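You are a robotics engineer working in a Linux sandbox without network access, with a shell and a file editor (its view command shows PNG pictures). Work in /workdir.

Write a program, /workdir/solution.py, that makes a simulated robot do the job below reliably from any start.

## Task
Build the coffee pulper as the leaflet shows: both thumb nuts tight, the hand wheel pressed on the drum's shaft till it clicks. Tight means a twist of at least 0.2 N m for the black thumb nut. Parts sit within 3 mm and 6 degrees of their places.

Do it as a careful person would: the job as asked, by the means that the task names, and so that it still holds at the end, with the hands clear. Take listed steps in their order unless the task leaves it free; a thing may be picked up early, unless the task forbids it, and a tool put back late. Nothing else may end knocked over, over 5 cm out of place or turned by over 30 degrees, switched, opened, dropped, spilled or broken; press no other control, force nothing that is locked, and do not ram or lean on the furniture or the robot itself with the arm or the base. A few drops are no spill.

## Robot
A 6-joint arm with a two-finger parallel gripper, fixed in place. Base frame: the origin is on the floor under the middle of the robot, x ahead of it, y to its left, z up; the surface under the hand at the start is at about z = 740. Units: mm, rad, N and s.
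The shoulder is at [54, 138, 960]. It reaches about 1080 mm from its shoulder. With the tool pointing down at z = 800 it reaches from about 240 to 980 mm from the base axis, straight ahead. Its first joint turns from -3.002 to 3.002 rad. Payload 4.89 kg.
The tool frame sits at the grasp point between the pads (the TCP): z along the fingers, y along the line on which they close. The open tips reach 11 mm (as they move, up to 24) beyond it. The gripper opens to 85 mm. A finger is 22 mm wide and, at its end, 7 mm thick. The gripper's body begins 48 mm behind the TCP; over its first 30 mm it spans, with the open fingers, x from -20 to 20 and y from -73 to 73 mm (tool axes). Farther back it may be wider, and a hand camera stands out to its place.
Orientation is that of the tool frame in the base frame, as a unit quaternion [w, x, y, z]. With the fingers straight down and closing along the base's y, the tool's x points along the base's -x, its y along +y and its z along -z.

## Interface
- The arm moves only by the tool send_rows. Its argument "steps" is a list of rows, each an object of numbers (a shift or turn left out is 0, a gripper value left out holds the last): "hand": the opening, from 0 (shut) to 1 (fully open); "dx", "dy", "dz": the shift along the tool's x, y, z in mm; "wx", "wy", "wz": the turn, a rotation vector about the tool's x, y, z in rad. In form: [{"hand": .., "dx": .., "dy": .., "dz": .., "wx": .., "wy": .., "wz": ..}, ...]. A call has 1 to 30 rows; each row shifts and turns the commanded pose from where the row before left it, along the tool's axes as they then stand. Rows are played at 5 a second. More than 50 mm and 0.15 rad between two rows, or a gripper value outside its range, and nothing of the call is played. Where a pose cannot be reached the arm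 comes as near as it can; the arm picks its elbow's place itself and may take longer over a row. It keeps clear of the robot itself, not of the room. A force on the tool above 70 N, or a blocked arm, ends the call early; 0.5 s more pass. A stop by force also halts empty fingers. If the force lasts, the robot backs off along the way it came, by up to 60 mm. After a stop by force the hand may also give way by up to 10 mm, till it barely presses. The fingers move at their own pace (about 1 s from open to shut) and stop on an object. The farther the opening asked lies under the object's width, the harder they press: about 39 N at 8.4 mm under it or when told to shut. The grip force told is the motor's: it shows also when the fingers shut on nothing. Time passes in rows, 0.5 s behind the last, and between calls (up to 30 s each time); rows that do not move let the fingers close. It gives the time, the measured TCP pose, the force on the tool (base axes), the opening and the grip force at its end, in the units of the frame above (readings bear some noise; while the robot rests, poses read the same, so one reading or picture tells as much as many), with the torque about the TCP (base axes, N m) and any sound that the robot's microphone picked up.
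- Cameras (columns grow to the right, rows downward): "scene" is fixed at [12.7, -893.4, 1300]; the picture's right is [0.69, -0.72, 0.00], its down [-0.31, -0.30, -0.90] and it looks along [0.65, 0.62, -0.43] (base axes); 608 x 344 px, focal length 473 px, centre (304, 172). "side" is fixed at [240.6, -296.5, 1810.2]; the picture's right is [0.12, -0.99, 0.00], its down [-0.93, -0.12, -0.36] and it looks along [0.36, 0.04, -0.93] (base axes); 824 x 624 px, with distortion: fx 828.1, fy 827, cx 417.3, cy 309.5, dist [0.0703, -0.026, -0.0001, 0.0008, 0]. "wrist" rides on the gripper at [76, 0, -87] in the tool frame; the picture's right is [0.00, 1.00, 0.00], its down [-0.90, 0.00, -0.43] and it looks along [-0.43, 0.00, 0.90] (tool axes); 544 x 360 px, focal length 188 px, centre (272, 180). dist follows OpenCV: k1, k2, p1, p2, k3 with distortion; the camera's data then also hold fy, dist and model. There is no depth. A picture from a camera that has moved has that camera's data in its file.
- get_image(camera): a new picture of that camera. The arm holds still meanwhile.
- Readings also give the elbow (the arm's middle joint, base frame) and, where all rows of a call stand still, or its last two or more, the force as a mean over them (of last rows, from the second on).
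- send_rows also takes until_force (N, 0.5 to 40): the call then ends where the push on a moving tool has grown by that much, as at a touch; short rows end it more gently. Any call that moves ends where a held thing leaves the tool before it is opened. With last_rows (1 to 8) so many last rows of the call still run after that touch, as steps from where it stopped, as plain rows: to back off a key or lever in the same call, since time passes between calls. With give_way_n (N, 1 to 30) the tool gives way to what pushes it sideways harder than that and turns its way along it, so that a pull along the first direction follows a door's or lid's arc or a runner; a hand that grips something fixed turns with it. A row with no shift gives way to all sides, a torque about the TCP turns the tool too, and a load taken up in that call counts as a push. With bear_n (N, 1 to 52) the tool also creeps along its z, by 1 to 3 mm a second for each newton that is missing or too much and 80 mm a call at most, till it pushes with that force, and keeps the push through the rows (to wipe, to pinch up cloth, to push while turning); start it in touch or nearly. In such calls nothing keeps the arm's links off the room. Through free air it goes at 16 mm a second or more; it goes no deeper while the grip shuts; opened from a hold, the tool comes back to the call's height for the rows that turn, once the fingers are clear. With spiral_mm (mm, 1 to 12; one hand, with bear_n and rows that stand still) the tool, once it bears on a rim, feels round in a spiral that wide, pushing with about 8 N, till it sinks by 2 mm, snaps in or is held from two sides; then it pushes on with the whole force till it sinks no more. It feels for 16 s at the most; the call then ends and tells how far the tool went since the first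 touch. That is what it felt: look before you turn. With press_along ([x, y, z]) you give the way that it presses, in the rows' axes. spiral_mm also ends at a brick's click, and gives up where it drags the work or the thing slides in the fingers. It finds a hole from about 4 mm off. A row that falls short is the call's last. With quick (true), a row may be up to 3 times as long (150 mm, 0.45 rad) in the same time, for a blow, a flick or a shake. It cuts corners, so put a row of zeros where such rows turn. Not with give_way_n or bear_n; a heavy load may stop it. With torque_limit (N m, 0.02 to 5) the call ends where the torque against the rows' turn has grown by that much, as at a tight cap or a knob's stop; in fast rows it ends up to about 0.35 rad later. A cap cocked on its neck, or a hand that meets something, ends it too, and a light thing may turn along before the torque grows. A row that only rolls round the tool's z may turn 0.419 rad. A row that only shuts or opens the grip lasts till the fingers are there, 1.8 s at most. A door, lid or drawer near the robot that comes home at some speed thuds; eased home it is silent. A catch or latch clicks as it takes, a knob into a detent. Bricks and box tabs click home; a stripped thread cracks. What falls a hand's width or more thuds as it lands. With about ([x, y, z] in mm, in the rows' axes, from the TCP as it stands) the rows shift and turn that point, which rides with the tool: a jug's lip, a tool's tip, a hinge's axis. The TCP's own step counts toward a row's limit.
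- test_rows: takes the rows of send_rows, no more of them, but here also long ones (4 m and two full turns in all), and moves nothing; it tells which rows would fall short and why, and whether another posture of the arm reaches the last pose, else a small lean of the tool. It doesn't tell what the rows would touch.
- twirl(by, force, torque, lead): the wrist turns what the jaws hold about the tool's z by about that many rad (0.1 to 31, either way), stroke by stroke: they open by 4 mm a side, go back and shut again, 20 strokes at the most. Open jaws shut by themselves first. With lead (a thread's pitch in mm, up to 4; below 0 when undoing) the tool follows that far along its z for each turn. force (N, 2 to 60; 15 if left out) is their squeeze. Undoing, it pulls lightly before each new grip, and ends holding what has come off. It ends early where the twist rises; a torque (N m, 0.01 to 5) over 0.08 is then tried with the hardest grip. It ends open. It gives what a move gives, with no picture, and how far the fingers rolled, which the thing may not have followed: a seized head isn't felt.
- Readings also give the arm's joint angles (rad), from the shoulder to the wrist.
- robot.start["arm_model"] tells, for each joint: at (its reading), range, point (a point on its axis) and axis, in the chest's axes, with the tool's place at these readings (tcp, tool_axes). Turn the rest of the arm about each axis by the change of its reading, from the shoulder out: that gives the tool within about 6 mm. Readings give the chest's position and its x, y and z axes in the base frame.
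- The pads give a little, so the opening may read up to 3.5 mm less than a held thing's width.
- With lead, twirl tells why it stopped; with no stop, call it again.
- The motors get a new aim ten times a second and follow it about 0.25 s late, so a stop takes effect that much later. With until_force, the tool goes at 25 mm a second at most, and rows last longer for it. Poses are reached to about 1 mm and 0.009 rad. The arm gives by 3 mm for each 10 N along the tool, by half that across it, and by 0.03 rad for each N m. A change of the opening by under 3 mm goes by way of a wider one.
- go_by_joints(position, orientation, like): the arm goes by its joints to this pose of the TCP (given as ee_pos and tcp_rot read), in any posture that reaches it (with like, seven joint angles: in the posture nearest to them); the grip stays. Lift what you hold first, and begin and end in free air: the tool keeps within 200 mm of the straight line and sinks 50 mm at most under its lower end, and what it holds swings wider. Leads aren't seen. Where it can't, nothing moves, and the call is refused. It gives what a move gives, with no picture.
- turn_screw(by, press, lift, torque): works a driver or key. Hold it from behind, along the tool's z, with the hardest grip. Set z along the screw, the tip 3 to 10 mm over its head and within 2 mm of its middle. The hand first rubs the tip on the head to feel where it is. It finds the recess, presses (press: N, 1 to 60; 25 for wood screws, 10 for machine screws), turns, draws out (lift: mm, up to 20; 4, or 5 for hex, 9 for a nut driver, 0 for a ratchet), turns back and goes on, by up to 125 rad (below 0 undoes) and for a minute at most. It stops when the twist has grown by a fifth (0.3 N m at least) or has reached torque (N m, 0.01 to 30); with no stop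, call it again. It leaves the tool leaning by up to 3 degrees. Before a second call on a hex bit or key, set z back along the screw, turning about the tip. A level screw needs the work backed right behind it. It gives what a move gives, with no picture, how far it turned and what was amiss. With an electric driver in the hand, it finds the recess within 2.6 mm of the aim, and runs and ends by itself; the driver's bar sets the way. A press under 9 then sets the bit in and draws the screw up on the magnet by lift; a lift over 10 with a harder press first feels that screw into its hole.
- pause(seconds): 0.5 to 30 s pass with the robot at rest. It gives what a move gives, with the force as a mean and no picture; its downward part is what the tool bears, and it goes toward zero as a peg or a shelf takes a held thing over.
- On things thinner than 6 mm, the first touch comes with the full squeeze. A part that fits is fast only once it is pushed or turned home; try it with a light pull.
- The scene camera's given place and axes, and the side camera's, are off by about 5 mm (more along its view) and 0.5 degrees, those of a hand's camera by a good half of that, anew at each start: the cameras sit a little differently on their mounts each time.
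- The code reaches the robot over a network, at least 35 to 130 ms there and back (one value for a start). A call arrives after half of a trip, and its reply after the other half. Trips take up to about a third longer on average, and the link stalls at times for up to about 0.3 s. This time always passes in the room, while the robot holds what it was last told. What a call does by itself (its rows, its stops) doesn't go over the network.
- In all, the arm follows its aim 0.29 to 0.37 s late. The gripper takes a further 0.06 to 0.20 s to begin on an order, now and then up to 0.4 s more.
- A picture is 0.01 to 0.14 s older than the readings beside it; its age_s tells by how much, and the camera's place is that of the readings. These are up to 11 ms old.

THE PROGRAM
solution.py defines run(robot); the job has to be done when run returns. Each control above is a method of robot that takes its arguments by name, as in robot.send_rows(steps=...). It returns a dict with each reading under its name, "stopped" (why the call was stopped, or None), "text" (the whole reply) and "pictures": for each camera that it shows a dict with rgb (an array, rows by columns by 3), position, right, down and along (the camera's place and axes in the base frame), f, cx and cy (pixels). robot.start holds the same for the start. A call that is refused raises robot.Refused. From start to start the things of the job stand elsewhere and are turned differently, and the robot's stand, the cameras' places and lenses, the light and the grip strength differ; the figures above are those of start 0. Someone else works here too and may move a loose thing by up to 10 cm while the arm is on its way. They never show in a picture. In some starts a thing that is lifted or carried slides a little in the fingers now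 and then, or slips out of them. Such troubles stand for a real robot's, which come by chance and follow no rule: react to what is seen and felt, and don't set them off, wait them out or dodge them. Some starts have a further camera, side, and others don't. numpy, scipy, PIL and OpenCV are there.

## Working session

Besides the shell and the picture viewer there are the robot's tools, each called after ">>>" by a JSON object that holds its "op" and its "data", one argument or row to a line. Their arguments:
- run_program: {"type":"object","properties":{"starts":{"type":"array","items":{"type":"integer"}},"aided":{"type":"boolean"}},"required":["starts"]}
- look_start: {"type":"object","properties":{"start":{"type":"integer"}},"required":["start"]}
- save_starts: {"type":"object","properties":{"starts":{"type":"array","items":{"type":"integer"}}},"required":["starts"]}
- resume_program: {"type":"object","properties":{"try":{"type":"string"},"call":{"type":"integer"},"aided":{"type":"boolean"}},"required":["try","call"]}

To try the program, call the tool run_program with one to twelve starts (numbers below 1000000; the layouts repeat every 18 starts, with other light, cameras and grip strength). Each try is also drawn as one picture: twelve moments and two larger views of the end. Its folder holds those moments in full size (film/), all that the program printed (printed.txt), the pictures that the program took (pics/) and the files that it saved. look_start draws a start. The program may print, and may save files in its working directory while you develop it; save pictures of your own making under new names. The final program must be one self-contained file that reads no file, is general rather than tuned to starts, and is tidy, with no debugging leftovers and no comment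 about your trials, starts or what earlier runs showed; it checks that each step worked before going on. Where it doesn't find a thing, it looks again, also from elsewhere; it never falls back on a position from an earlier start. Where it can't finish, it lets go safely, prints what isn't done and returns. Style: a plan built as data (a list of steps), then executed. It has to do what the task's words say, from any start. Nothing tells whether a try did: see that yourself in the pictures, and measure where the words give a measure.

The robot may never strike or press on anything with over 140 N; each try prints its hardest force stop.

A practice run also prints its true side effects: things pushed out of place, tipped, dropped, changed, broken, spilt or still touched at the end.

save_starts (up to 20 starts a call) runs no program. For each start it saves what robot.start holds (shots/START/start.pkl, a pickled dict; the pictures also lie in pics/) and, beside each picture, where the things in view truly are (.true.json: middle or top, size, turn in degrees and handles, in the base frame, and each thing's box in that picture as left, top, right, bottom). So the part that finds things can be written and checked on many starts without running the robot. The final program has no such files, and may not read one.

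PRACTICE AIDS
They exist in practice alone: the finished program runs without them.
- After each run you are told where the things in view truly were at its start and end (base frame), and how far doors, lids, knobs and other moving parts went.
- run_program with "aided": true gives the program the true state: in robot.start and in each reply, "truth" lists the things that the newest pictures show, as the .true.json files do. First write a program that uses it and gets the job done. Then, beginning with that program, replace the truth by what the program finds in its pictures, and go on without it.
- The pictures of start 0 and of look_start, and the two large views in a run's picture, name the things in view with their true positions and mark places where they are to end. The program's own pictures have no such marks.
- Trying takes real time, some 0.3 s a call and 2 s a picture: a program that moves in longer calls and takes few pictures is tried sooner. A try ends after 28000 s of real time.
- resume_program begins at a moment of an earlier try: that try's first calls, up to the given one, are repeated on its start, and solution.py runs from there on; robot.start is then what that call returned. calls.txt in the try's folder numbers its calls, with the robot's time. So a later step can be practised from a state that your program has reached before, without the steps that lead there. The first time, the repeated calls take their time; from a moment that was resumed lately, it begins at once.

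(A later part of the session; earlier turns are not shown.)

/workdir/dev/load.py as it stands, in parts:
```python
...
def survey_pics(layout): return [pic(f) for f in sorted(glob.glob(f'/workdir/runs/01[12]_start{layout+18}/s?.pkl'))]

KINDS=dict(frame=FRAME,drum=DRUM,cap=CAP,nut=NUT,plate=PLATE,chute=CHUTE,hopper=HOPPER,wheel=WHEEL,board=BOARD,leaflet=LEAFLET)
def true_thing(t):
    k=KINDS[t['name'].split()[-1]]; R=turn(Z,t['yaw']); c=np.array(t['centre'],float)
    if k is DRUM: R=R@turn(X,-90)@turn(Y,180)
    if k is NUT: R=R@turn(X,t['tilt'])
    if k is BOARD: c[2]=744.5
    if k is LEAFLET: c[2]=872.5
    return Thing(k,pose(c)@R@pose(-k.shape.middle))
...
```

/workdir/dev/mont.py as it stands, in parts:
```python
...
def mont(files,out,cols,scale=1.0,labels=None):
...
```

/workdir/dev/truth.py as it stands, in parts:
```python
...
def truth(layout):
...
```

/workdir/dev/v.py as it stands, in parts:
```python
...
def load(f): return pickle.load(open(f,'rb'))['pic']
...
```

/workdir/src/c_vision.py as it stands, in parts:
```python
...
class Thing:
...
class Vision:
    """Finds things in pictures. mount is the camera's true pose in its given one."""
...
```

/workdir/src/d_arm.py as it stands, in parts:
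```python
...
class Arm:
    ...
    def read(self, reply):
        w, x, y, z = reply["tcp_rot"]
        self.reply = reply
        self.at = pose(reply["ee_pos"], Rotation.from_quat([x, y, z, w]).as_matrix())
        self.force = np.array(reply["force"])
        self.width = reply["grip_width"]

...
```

```bash
cd /workdir && python3 -c "
import json
T=json.load(open('dev/truth.json'))
for t in T['0']: print(t)
for t in T['11']: print(t)
"; cat dev/mont.py; ls runs/011_start18; cat start0/pics/000_side.json | head -40; ls shots/0 shots/0/pics
```

```text
{'name': 'pulper frame', 'centre': [569.0, -200.0, 799.0], 'size': [168.0, 140.0, 118.0], 'yaw': 36.0, 'tilt': 0, 'foot_top_z': [740.0, 858.0], 'box': [48, 89, 168, 184]}
{'name': 'copper drum', 'centre': [651.0, 49.0, 777.0], 'size': [56.0, 56.0, 176.0], 'yaw': -175.0, 'tilt': 90, 'foot_top_z': [748.0, 806.0], 'box': [190, 164, 264, 192]}
{'name': 'breast plate', 'centre': [738.0, 62.0, 785.0], 'size': [118.0, 10.0, 72.0], 'yaw': -85.0, 'tilt': 0, 'foot_top_z': [749.0, 821.0], 'box': [207, 200, 259, 223]}
{'name': 'bean chute', 'centre': [556.0, 37.0, 769.0], 'size': [56.0, 34.0, 40.0], 'yaw': -85.0, 'tilt': 0, 'foot_top_z': [749.0, 789.0], 'box': [204, 127, 234, 148]}
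{'name': 'bearing cap', 'centre': [750.0, -260.0, 746.0], 'size': [14.0, 64.0, 12.0], 'yaw': 38.0, 'tilt': 0, 'foot_top_z': [740.0, 752.0], 'box': [111, 198, 131, 215]}
{'name': 'bearing cap', 'centre': [627.0, -578.0, 755.0], 'size': [14.0, 64.0, 12.0], 'yaw': -102.0, 'tilt': 0, 'foot_top_z': [749.0, 761.0]}
{'name': 'cherry hopper', 'centre': [767.0, -556.0, 778.0], 'size': [112.0, 109.0, 58.0], 'yaw': 24.0, 'tilt': 0, 'foot_top_z': [749.0, 807.0], 'box': [0, 194, 42, 245]}
{'name': 'black thumb nut', 'centre': [517.0, -452.0, 752.0], 'size': [27.0, 26.0, 24.0], 'yaw': 144.0, 'tilt': 0, 'foot_top_z': [740.0, 764.0], 'box': [0, 114, 5, 123]}
{'name': 'black thumb nut', 'centre': [539.0, -366.0, 752.0], 'size': [27.0, 26.0, 24.0], 'yaw': 42.0, 'tilt': 0, 'foot_top_z': [740.0, 764.0], 'box': [26, 122, 48, 135]}
{'name': 'hand wheel', 'centre': [609.0, -446.0, 775.0], 'size': [102.0, 100.0, 53.0], 'yaw': -93.0, 'tilt': 0, 'foot_top_z': [749.0, 802.0], 'box': [0, 137, 47, 178]}
{'name': 'left coffee pulper parts board', 'centre': [642.0, 54.0, 753.0], 'size': [240.0, 260.0, 27.0], 'yaw': -85.0, 'tilt': 0, 'foot_top_z': [740.0, 767.0], 'box': [168, 111, 282, 215]}
{'name': 'coffee pulper leaflet', 'centre': [927.0, -107.0, 873.0], 'size': [420.0, 193.0, 265.0], 'yaw': -88.0, 'tilt': 0, 'foot_top_z': [740.0, 1005.0]}
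{'name': 'right coffee pulper parts board', 'centre': [672.0, -504.0, 744.0], 'size': [240.0, 260.0, 9.0], 'yaw': -93.0, 'tilt': 0, 'foot_top_z': [740.0, 749.0]}
{'name': 'pulper frame', 'centre': [755.0, -422.0, 799.0], 'size': [168.0, 140.0, 118.0], 'yaw': 74.0, 'tilt': 0, 'foot_top_z': [740.0, 858.0], 'box': [219, 240, 294, 307]}
{'name': 'copper drum', 'centre': [913.0, -206.0, 777.0], 'size': [56.0, 56.0, 176.0], 'yaw': 137.0, 'tilt': 90, 'foot_top_z': [748.0, 806.0], 'box': [311, 298, 357, 333]}
{'name': 'breast plate', 'centre': [981.0, -261.0, 785.0], 'size': [118.0, 10.0, 72.0], 'yaw': -133.0, 'tilt': 0, 'foot_top_z': [749.0, 821.0]}
{'name': 'bean chute', 'centre': [840.0, -143.0, 769.0], 'size': [56.0, 34.0, 40.0], 'yaw': -133.0, 'tilt': 0, 'foot_top_z': [749.0, 789.0], 'box': [345, 282, 368, 307]}
{'name': 'bearing cap', 'centre': [518.0, -353.0, 746.0], 'size': [14.0, 64.0, 12.0], 'yaw': -139.0, 'tilt': 0, 'foot_top_z': [740.0, 752.0], 'box': [271, 174, 299, 198]}
{'name': 'bearing cap', 'centre': [712.0, -582.0, 746.0], 'size': [14.0, 64.0, 12.0], 'yaw': 70.0, 'tilt': 0, 'foot_top_z': [740.0, 752.0]}
{'name': 'cherry hopper', 'centre': [626.0, -627.0, 778.0], 'size': [112.0, 109.0, 58.0], 'yaw': -135.0, 'tilt': 0, 'foot_top_z': [749.0, 807.0], 'box': [117, 209, 178, 258]}
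{'name': 'black thumb nut', 'centre': [617.0, -792.0, 752.0], 'size': [27.0, 26.0, 24.0], 'yaw': 6.0, 'tilt': 180, 'foot_top_z': [740.0, 764.0], 'box': [84, 218, 102, 232]}
{'name': 'black thumb nut', 'centre': [553.0, -570.0, 761.0], 'size': [27.0, 26.0, 24.0], 'yaw': 4.0, 'tilt': 0, 'foot_top_z': [749.0, 773.0], 'box': [172, 199, 188, 213]}
{'name': 'hand wheel', 'centre': [402.0, -514.0, 771.0], 'size': [102.0, 100.0, 53.0], 'yaw': -79.0, 'tilt': 6, 'foot_top_z': [738.0, 805.0], 'box': [157, 102, 226, 159]}
{'name': 'right coffee pulper parts board', 'centre': [541.0, -619.0, 744.0], 'size': [240.0, 260.0, 9.0], 'yaw': -135.0, 'tilt': 0, 'foot_top_z': [740.0, 749.0], 'box': [79, 109, 242, 240]}
{'name': 'left coffee pulper parts board', 'centre': [911.0, -195.0, 753.0], 'size': [240.0, 260.0, 27.0], 'yaw': -133.0, 'tilt': 0, 'foot_top_z': [740.0, 767.0]}
{'name': 'coffee pulper leaflet', 'centre': [909.0, -632.0, 873.0], 'size': [420.0, 193.0, 265.0], 'yaw': -131.0, 'tilt': 0, 'foot_top_z': [740.0, 1005.0]}
import sys
from PIL import Image, ImageDraw
def mont(files,out,cols,scale=1.0,labels=None):
    ims=[Image.open(f).convert('RGB') if isinstance(f,str) else Image.fromarray(f) for f in files]
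    ims=[i.resize((int(i.width*scale),int(i.height*scale)),Image.LANCZOS) for i in ims]
    w=max(i.width for i in ims);h=max(i.height for i in ims)
    M=Image.new('RGB',(w*cols,h*((len(ims)+cols-1)//cols)))
    for k,i in enumerate(ims):
        M.paste(i,(k%cols*w,k//cols*h))
        ImageDraw.Draw(M).text((k%cols*w+3,k//cols*h+3),str(labels[k] if labels else (files[k] if isinstance(files[k],str) else k)),fill=(255,0,255))
    M.save(out)
if __name__=='__main__':
    mont(sys.argv[4:],sys.argv[1],int(sys.argv[2]),float(sys.argv[3]))
calls.txt
film
film.png
pics
printed.txt
s0.pkl
s1.pkl
s2.pkl
s3.pkl
s4.pkl
s5.pkl
s6.pkl
s7.pkl
solution.py
start.pkl
{"position": [240.6, -296.5, 1810.2], "right": [0.1241, -0.9923, 0.0], "down": [-0.926, -0.1159, -0.3594], "along": [0.3566, 0.0446, -0.9332], "f": 828.1, "cx": 417.3, "cy": 309.5, "fy": 827.0, "dist": [0.0703, -0.026, -0.0001, 0.0008, 0], "model": "radial", "age_s": 0.04}shots/0:
pics
start.pkl

shots/0/pics:
000_scene.json
000_scene.png
000_scene.true.json
000_side.json
000_side.png
000_side.true.json
000_wrist.json
000_wrist.png
000_wrist.true.json
```

View /workdir/start0/pics/000_side.png

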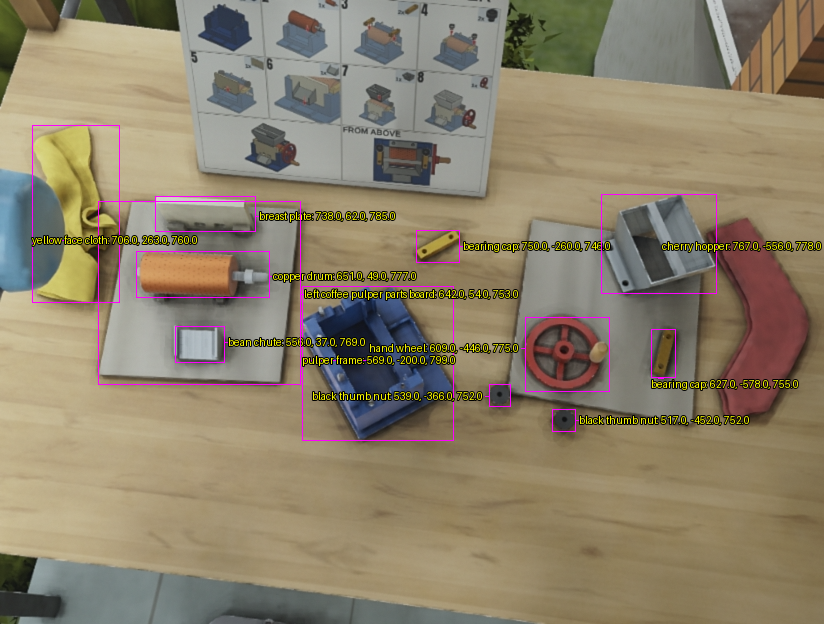

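```bash
cd /workdir && sed -i 's/R=R@turn(X,-90)@turn(Y,180)/R=R@turn(X,-90)/' dev/load.py && export OMP_NUM_THREADS=1 && time python3 dev/g1.py && cat > /tmp/a.py <<'E'
exec(open('/workdir/dev/load.py').read())
G=pickle.load(open('/workdir/dev/gt.pkl','rb'))
L=11
v=Vision(); v.mount=G[L][0]; th=[Thing(KINDS[n],p) for n,p in G[L][1]]
mont([p.rgb for p in survey_pics(L)],'/tmp/m.png',3,1.0)
E
python3 /tmp/a.py
```

```text
0 E[ 1.3  2.3 -1.9] fr 0/0.48 dr 2/0.55 pl 1/0.58 ch 1/0.61 ca 0/0.54 ca 1/0.42 ho 0/0.49 nu 0/0.65 nu 1/0.52 wh 1/0.57 bo 1/0.76 le 1/0.46 bo 1/0.63 
1 E[-2.8  0.2  3.3] fr 0/0.52 dr 1/0.60 pl 0/0.60 ch 0/0.59 ca 0/0.54 ca 1/0.67 ho 1/0.51 nu 0/0.69 nu 1/0.62 wh 0/0.60 bo 1/0.77 le 2/0.68 bo 0/0.63 
2 E[ 1.3 -0.4 -2. ] fr 0/0.53 dr 1/0.58 pl 1/0.54 ch 1/0.53 ca 1/0.58 ca 1/0.53 ho 2/0.47 nu 1/0.61 nu 1/0.54 wh 1/0.60 bo 1/0.61 le 2/0.59 bo 2/0.75 
3 E[ 1.6  1.1 -1.2] fr 0/0.52 dr 1/0.58 pl 1/0.59 ch 0/0.59 ca 1/0.41 ca 1/0.53 ho 0/0.49 nu 0/0.68 nu 1/0.71 wh 1/0.62 bo 0/0.68 bo 1/0.79 le 2/0.56 
4 E[3.2 0.5 5.5] fr 0/0.50 dr 2/0.57 pl 3/0.54 ch 1/0.57 ca 1/0.42 ca 0/0.30 ho 1/0.46 nu 2/0.60 nu 1/0.52 wh 3/0.53 bo 2/0.59 le 4/0.59 bo 2/0.73 
5 E[2.5 0.8 4.4] fr 0/0.44 dr 1/0.54 pl 1/0.56 ch 1/0.50 ca 1/0.41 ca 1/0.40 ho 1/0.47 nu 1/0.52 nu 2/0.64 wh 1/0.60 bo 1/0.77 le 3/0.55 bo 1/0.64 
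6 E[-4.3 -3.2 -2.9] fr 3/0.42 dr 4/0.50 pl 3/0.57 ch 0/0.42 ca 2/0.37 ca 2/0.30 ho 2/0.38 nu 3/0.42 nu 3/0.44 wh 2/0.44 bo 1/0.61 le 3/0.43 bo 3/0.50 
7 E[ 1.7 -1.7  4.8] fr 0/0.54 dr 1/0.59 pl 1/0.60 ch 1/0.58 ca 0/0.50 ca 1/0.53 ho 1/0.49 nu 1/0.70 nu 1/0.72 wh 1/0.62 le 3/0.58 bo 1/0.75 bo 0/0.66 
8 E[ 0.4 -1.3 -4.5] fr 0/0.58 dr 2/0.60 pl 2/0.61 ch 2/0.61 ca 1/0.55 ca 2/0.62 ho 2/0.53 nu 2/0.71 nu 2/0.70 wh 2/0.62 bo 1/0.77 le 4/0.61 bo 1/0.63 
9 E[-2.2  0.4 -1.5] fr 0/0.52 dr 2/0.64 pl 2/0.59 ch 2/0.61 ca 2/0.47 ca 1/0.46 ho 2/0.45 nu 1/0.64 nu 2/0.63 wh 1/0.60 bo 2/0.77 le 1/0.46 bo 2/0.65 
10 E[-0.4  1.7 -2.4] fr 0/0.58 dr 3/0.62 pl 3/0.61 ch 3/0.49 ca 5/0.50 ca 4/0.40 ho 4/0.49 nu 4/0.57 nu 5/0.62 wh 4/0.43 bo 2/0.50 bo 4/0.83 le 1/0.48 
11 E[-5.9  0.8 -0.2] fr 1/0.35 dr 2/0.44 pl 2/0.38 ch 2/0.41 ca 0/0.38 ca 1/0.47 ho 1/0.39 nu 3/0.42 nu 1/0.42 wh 1/0.48 bo 0/0.54 bo 1/0.62 le 3/0.53 
12 E[ 2.4 -0.1  4.8] fr 1/0.36 dr 2/0.48 pl 2/0.47 ch 2/0.44 ca 2/0.43 ca 1/0.32 ho 2/0.37 nu 3/0.34 nu 3/0.39 wh 1/0.38 bo 3/0.56 le 1/0.55 bo 2/0.66 
13 E[ 1.7 -3.8  1. ] fr 0/0.56 dr 2/0.59 pl 2/0.57 ch 2/0.58 ca 2/0.56 ca 2/0.49 ho 2/0.50 nu 3/0.69 nu 3/0.65 wh 2/0.60 bo 2/0.80 le 2/0.54 bo 2/0.66 
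14 E[ 2.3  3.6 -3.4] fr 0/0.52 dr 1/0.63 pl 1/0.63 ch 1/0.71 ca 1/0.46 ca 2/0.60 ho 2/0.47 nu 1/0.61 nu 1/0.60 wh 2/0.60 le 2/0.48 bo 2/0.62 bo 2/0.81 
15 E[-5.9  4.3 -3.4] fr 1/0.45 dr 5/0.56 pl 4/0.59 ch 4/0.61 ca 2/0.31 ca 4/0.31 ho 3/0.43 nu 5/0.34 nu 5/0.37 wh 3/0.36 bo 3/0.51 le 2/0.42 bo 4/0.68 
16 E[1.1 3.  3.6] fr 0/0.54 dr 1/0.63 pl 1/0.61 ch 1/0.60 ca 1/0.67 ca 1/0.56 ho 0/0.55 nu 0/0.65 nu 0/0.69 wh 1/0.56 bo 1/0.65 le 1/0.57 bo 1/0.78 
17 E[ 1.9  2.4 -0.1] fr 0/0.52 dr 1/0.59 pl 1/0.61 ch 0/0.55 ca 1/0.45 ca 1/0.52 ho 1/0.48 nu 1/0.44 nu 1/0.61 wh 1/0.62 le 3/0.59 bo 1/0.62 bo 0/0.76 
wood [[0.08, 0.13, 0.2], [-0.33, -0.24, -0.16], [4.65, 5.01, 5.22]]
frame [[-0.52, -0.36, -0.2], [0.47, 0.64, 0.76], [-1.13, -0.48, -0.13]]
cap [[0.01, 0.11, 0.2], [-0.59, -0.45, -0.27], [-0.89, -0.6, -0.04]]
hopper [[-0.17, -0.14, -0.09], [0.18, 0.24, 0.28], [-0.51, -0.21, 0.26]]
nut [[-0.14, -0.11, -0.05], [0.15, 0.24, 0.28], [-1.04, -0.77, -0.43]]
wheel [[0.06, 0.46, 0.69], [-0.1, 0.13, 0.22], [-0.86, -0.39, -0.02]]
board [[-0.11, -0.1, -0.08], [0.16, 0.18, 0.21], [-0.36, 0.04, 0.2]]
drum [[0.09, 0.24, 0.38], [-0.23, -0.18, -0.0], [-0.53, -0.09, 0.17]]
plate [[-0.12, -0.1, -0.07], [0.11, 0.15, 0.2], [-0.26, 0.14, 0.42]]
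chute [[-0.17, -0.15, -0.11], [0.17, 0.25, 0.29], [-0.29, 0.18, 0.34]]
leaflet [[-0.18, -0.12, -0.08], [0.18, 0.22, 0.32], [-0.45, 0.12, 0.29]]
real	0m20.876s
user	0m20.193s
sys	0m0.337s
```

View /tmp/m.png

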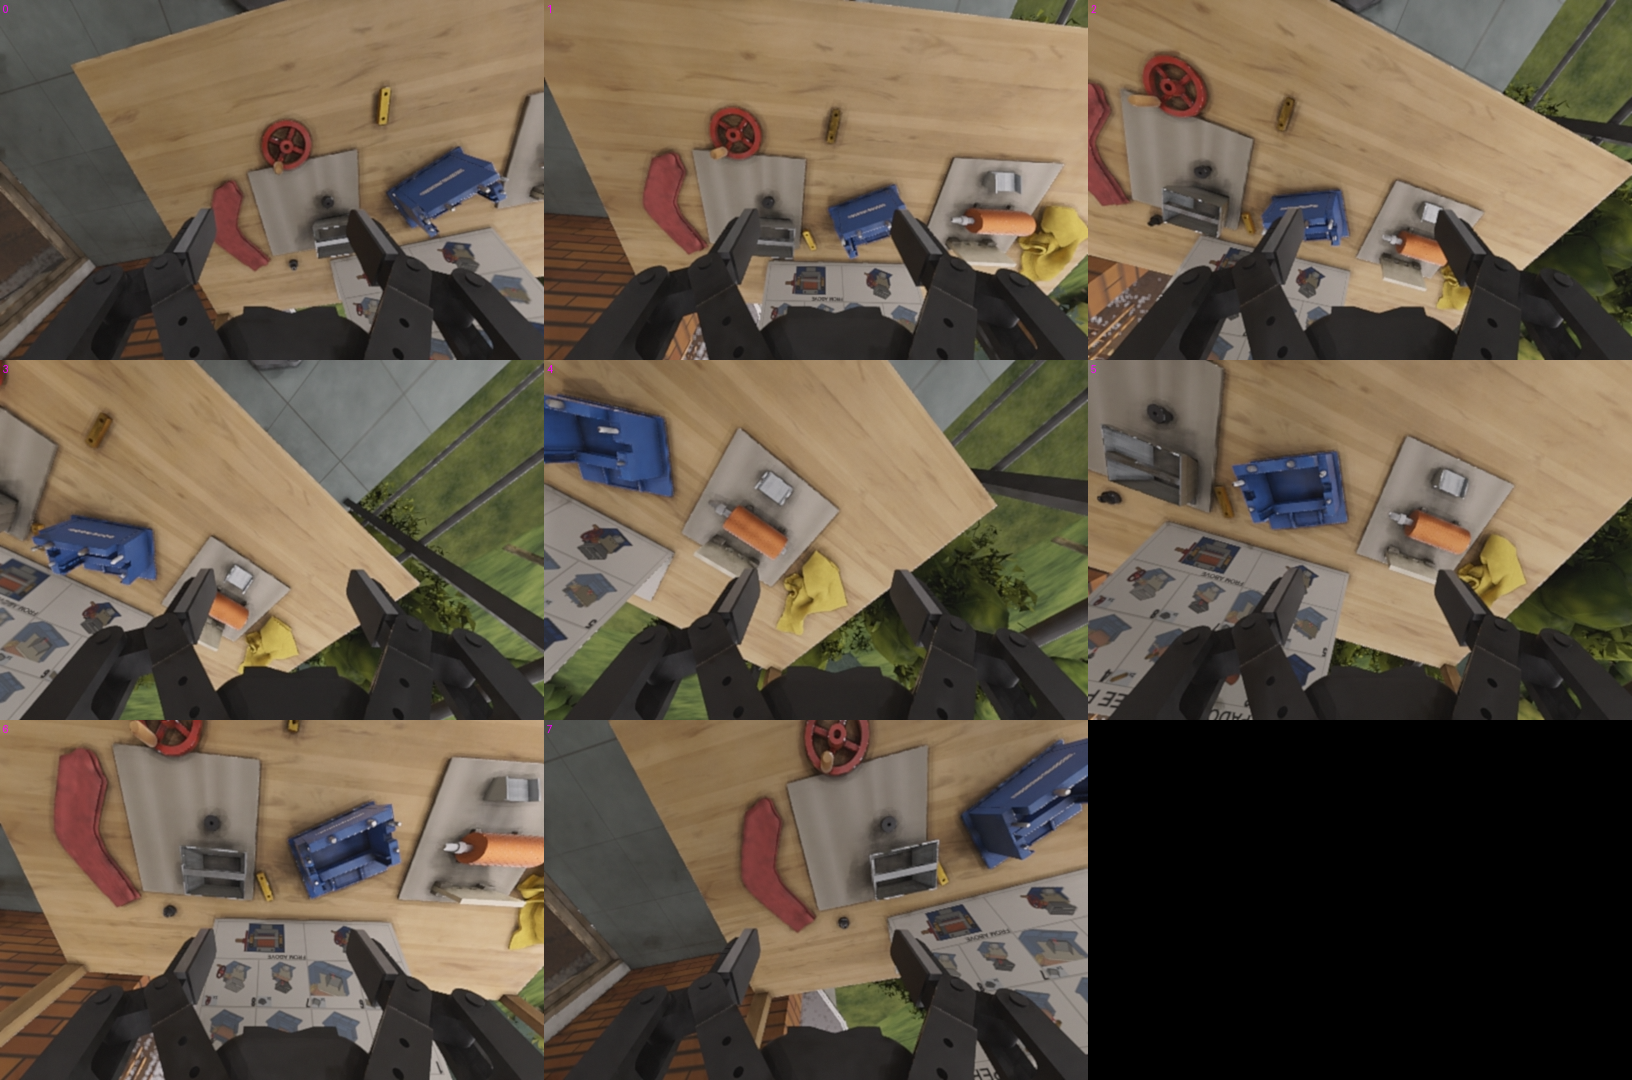

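```bash
cd /workdir && sed -n '/^def run/,$p' runs/012_start24/solution.py; python3 - <<'E'
import pickle
d=pickle.load(open('/workdir/shots/3/start.pkl','rb'))
print(d.keys())
for k,p in d['pictures'].items(): print(k,{a:(b if a!='rgb' else b.shape) for a,b in p.items()})
E
ls runs/007_start0 runs/009_start0 runs/003_start0
```

```text
def run(robot):
    a=Arm(robot)
    pickle.dump({k:v for k,v in robot.start.items()},open('start.pkl','wb'))
    tr=robot.start['truth']; tr=tr['things'] if isinstance(tr,dict) else tr
    c=[t for t in tr if 'frame' in t['name']][0]['centre']; az=heading((c[0]-60,c[1]))
    first=-1 if heading((a.at[0,3]-60,a.at[1,3]))<az else 1
    for k,(r,d) in enumerate([(590,27),(590,9),(590,-9),(590,-27),(800,-27),(800,-9),(800,9),(800,27)]):
        b=az+d*first; T=shift(60)@turn(Z,b)@tool([r,0,1045],0)
        go(a,T,1045); a.follow([T]); snap(a,f's{k}')
dict_keys(['stopped', 'text', 't', 'ee_pos', 'tcp_rot', 'force', 'moment', 'grip_width', 'grasp_force', 'joint angles', 'elbow', 'chest position', 'chest axes', 'pictures', 'arm_model'])
scene {'position': array([ 419.1, -329.5, 1228.1]), 'right': array([1.e+00, 1.e-04, 0.e+00]), 'down': array([ 0.    , -0.3883, -0.9215]), 'along': array([-1.000e-04,  9.215e-01, -3.883e-01]), 'f': 472.6, 'cx': 304.0, 'cy': 172.0, 'age_s': 0.086, 'rgb': (344, 608, 3)}
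wrist {'position': array([ 275.4,  464.7, 1167.2]), 'right': array([ 5.e-04,  1.e+00, -2.e-03]), 'down': array([9.024e-01, 4.000e-04, 4.307e-01]), 'along': array([ 0.4307, -0.002 , -0.9024]), 'f': 187.7, 'cx': 272.0, 'cy': 180.0, 'age_s': 0.023, 'rgb': (360, 544, 3)}
side {'position': array([ -43.1,  592.1, 1796.5]), 'right': array([-0.027 , -0.9996,  0.    ]), 'down': array([-0.9281,  0.0251, -0.3715]), 'along': array([ 0.3714, -0.01  , -0.9284]), 'f': 793.6, 'cx': 417.3, 'cy': 309.5, 'fy': 792.5, 'dist': array([ 0.0703, -0.026 , -0.0001,  0.0008,  0.    ]), 'model': 'radial', 'age_s': 0.112, 'rgb': (624, 824, 3)}
runs/003_start0:
calls.txt
cap0.pkl
cap1.pkl
cap2.pkl
chute0.pkl
chute1.pkl
chute2.pkl
chute3.pkl
chute4.pkl
chute5.pkl
chute6.pkl
chute7.pkl
drum0.pkl
drum1.pkl
drum2.pkl
drum3.pkl
drum4.pkl
drum5.pkl
film
film.png
hopper0.pkl
hopper1.pkl
hopper2.pkl
hopper3.pkl
hopper4.pkl
hopper5.pkl
hopper6.pkl
nut0.pkl
nut1.pkl
nut2.pkl
nuttop0.pkl
pics
plate0.pkl
plate1.pkl
plate2.pkl
plate3.pkl
plate4.pkl
printed.txt
shaft0.pkl
shaft1.pkl
solution.py
wheel0.pkl
wheel1.pkl
wheel2.pkl
wheel3.pkl
wheel4.pkl

runs/007_start0:
calls.txt
cap0_held.pkl
cap0_hover.pkl
cap0_in.pkl
cap0_pre.pkl
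cap1_held.pkl
cap1_hover.pkl
cap1_in.pkl
cap1_pre.pkl
drum_held.pkl
drum_hover.pkl
drum_in.pkl
drum_pre.pkl
end.pkl
film
film.png
pics
printed.txt
solution.py

runs/009_start0:
calls.txt
chute_held.pkl
chute_hover.pkl
chute_in.pkl
chute_pre.pkl
film
film.png
hopper_held.pkl
hopper_hover.pkl
hopper_in.pkl
hopper_out.pkl
hopper_pre.pkl
pics
plate_held.pkl
plate_hover.pkl
plate_in.pkl
plate_pre.pkl
printed.txt
solution.py
wheel2_held.pkl
wheel2_pre.pkl
wheel_held.pkl
wheel_hover.pkl
wheel_in.pkl
wheel_pre.pkl
wheeldown_hover.pkl
wheeldown_in.pkl
```

```bash
cd /workdir && python3 dev/mont.py /tmp/m.png 4 0.62 $(for i in $(seq 0 17); do echo shots/$i/pics/000_scene.png; done) && python3 - <<'E'
import pickle,json,math
T=json.load(open('/workdir/dev/truth.json'))
for i in range(18):
    d=pickle.load(open(f'/workdir/shots/{i}/start.pkl','rb')); p=d['pictures']['scene']; c=T[str(i)][0]['centre']
    print(i,d['ee_pos'],p['position'],p['along'].round(2),p['f'],p.get('dist'),p['rgb'].shape,c,round(math.degrees(math.atan2(c[1],c[0]-60))),round(math.hypot(c[1],c[0]-60)),'side' in d['pictures'])
E
```

```text
0 [538.2, 155.6, 1093.0] [  12.7 -893.4 1300. ] [ 0.65  0.62 -0.43] 472.6 None (344, 608, 3) [569.0, -200.0, 799.0] -21 547 True
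1 [638.8, -78.9, 1105.3] [-375.8 -609.2 1105.1] [ 0.96  0.17 -0.21] 472.6 None (344, 608, 3) [650.0, -452.0, 799.0] -37 743 True
2 [241.3, -423.1, 1034.7] [-274.6 -694.2 1085.1] [ 0.94  0.21 -0.26] 424.6 None (344, 608, 3) [573.0, -448.0, 799.0] -41 681 True
3 [351.3, 464.4, 1080.3] [ 419.1 -329.5 1228.1] [-0.    0.92 -0.39] 472.6 None (344, 608, 3) [315.0, 614.0, 799.0] 67 665 True
4 [583.6, 211.5, 1068.9] [ 507.  -237.9 1278.9] [-0.17  0.86 -0.48] 407.6 None (344, 608, 3) [320.0, 617.0, 799.0] 67 670 True
5 [69.7, 515.8, 1088.9] [ 659.7 -158.1 1209.6] [-0.33  0.86 -0.4 ] 431.0 None (344, 608, 3) [325.0, 610.0, 799.0] 67 665 True
6 [558.6, 102.3, 1009.1] [   71.1 -1135.3  1384.4] [ 0.47  0.78 -0.42] 472.6 None (344, 608, 3) [721.0, -37.0, 799.0] -3 662 True
7 [560.4, -9.2, 1103.3] [-231.   678.5 1252.4] [ 0.84 -0.35 -0.4 ] 472.6 None (344, 608, 3) [585.0, 460.0, 799.0] 41 698 True
8 [193.6, 460.6, 1107.2] [ 521.5 -366.8 1130.7] [ 0.    0.96 -0.29] 471.2 None (344, 608, 3) [453.0, 481.0, 799.0] 51 621 True
9 [520.6, -188.4, 1075.2] [  34.2 -888.4 1274.3] [ 0.62  0.64 -0.46] 430.7 None (344, 608, 3) [668.0, -270.0, 799.0] -24 665 True
10 [481.0, -60.9, 1030.2] [ 295.1 1117.8 1361.4] [ 0.21 -0.9  -0.38] 472.6 None (344, 608, 3) [517.0, 1.0, 799.0] 0 457 True
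11 [413.5, -377.3, 1007.6] [ 911.6  510.1 1316.7] [-0.26 -0.86 -0.44] 472.6 None (344, 608, 3) [755.0, -422.0, 799.0] -31 813 True
12 [391.5, 435.8, 1061.1] [-423.7  907.4 1221.5] [ 0.84 -0.41 -0.36] 472.6 None (344, 608, 3) [352.0, 458.0, 799.0] 57 543 True
13 [353.7, 375.9, 1099.7] [  92.2  857.8 1269.1] [ 0.65 -0.65 -0.41] 472.6 None (344, 608, 3) [646.0, 241.0, 799.0] 22 634 True
14 [355.1, -311.4, 1056.0] [  34.9  934.8 1371.8] [ 0.44 -0.81 -0.37] 472.6 None (344, 608, 3) [581.0, -142.0, 799.0] -15 540 True
15 [470.7, -159.8, 1104.7] [ 166.2 -698.9 1084.3] [ 0.5   0.83 -0.24] 472.6 None (344, 608, 3) [673.0, 76.0, 799.0] 7 618 True
16 [517.9, 385.6, 1088.7] [ 497.8 -580.  1429.1] [ 0.01  0.89 -0.46] 472.6 None (344, 608, 3) [453.0, 568.0, 799.0] 55 691 True
17 [504.9, -166.0, 1088.2] [   44.  -1167.1  1350.6] [ 0.55  0.75 -0.37] 472.6 None (344, 608, 3) [756.0, -89.0, 799.0] -7 702 True
```

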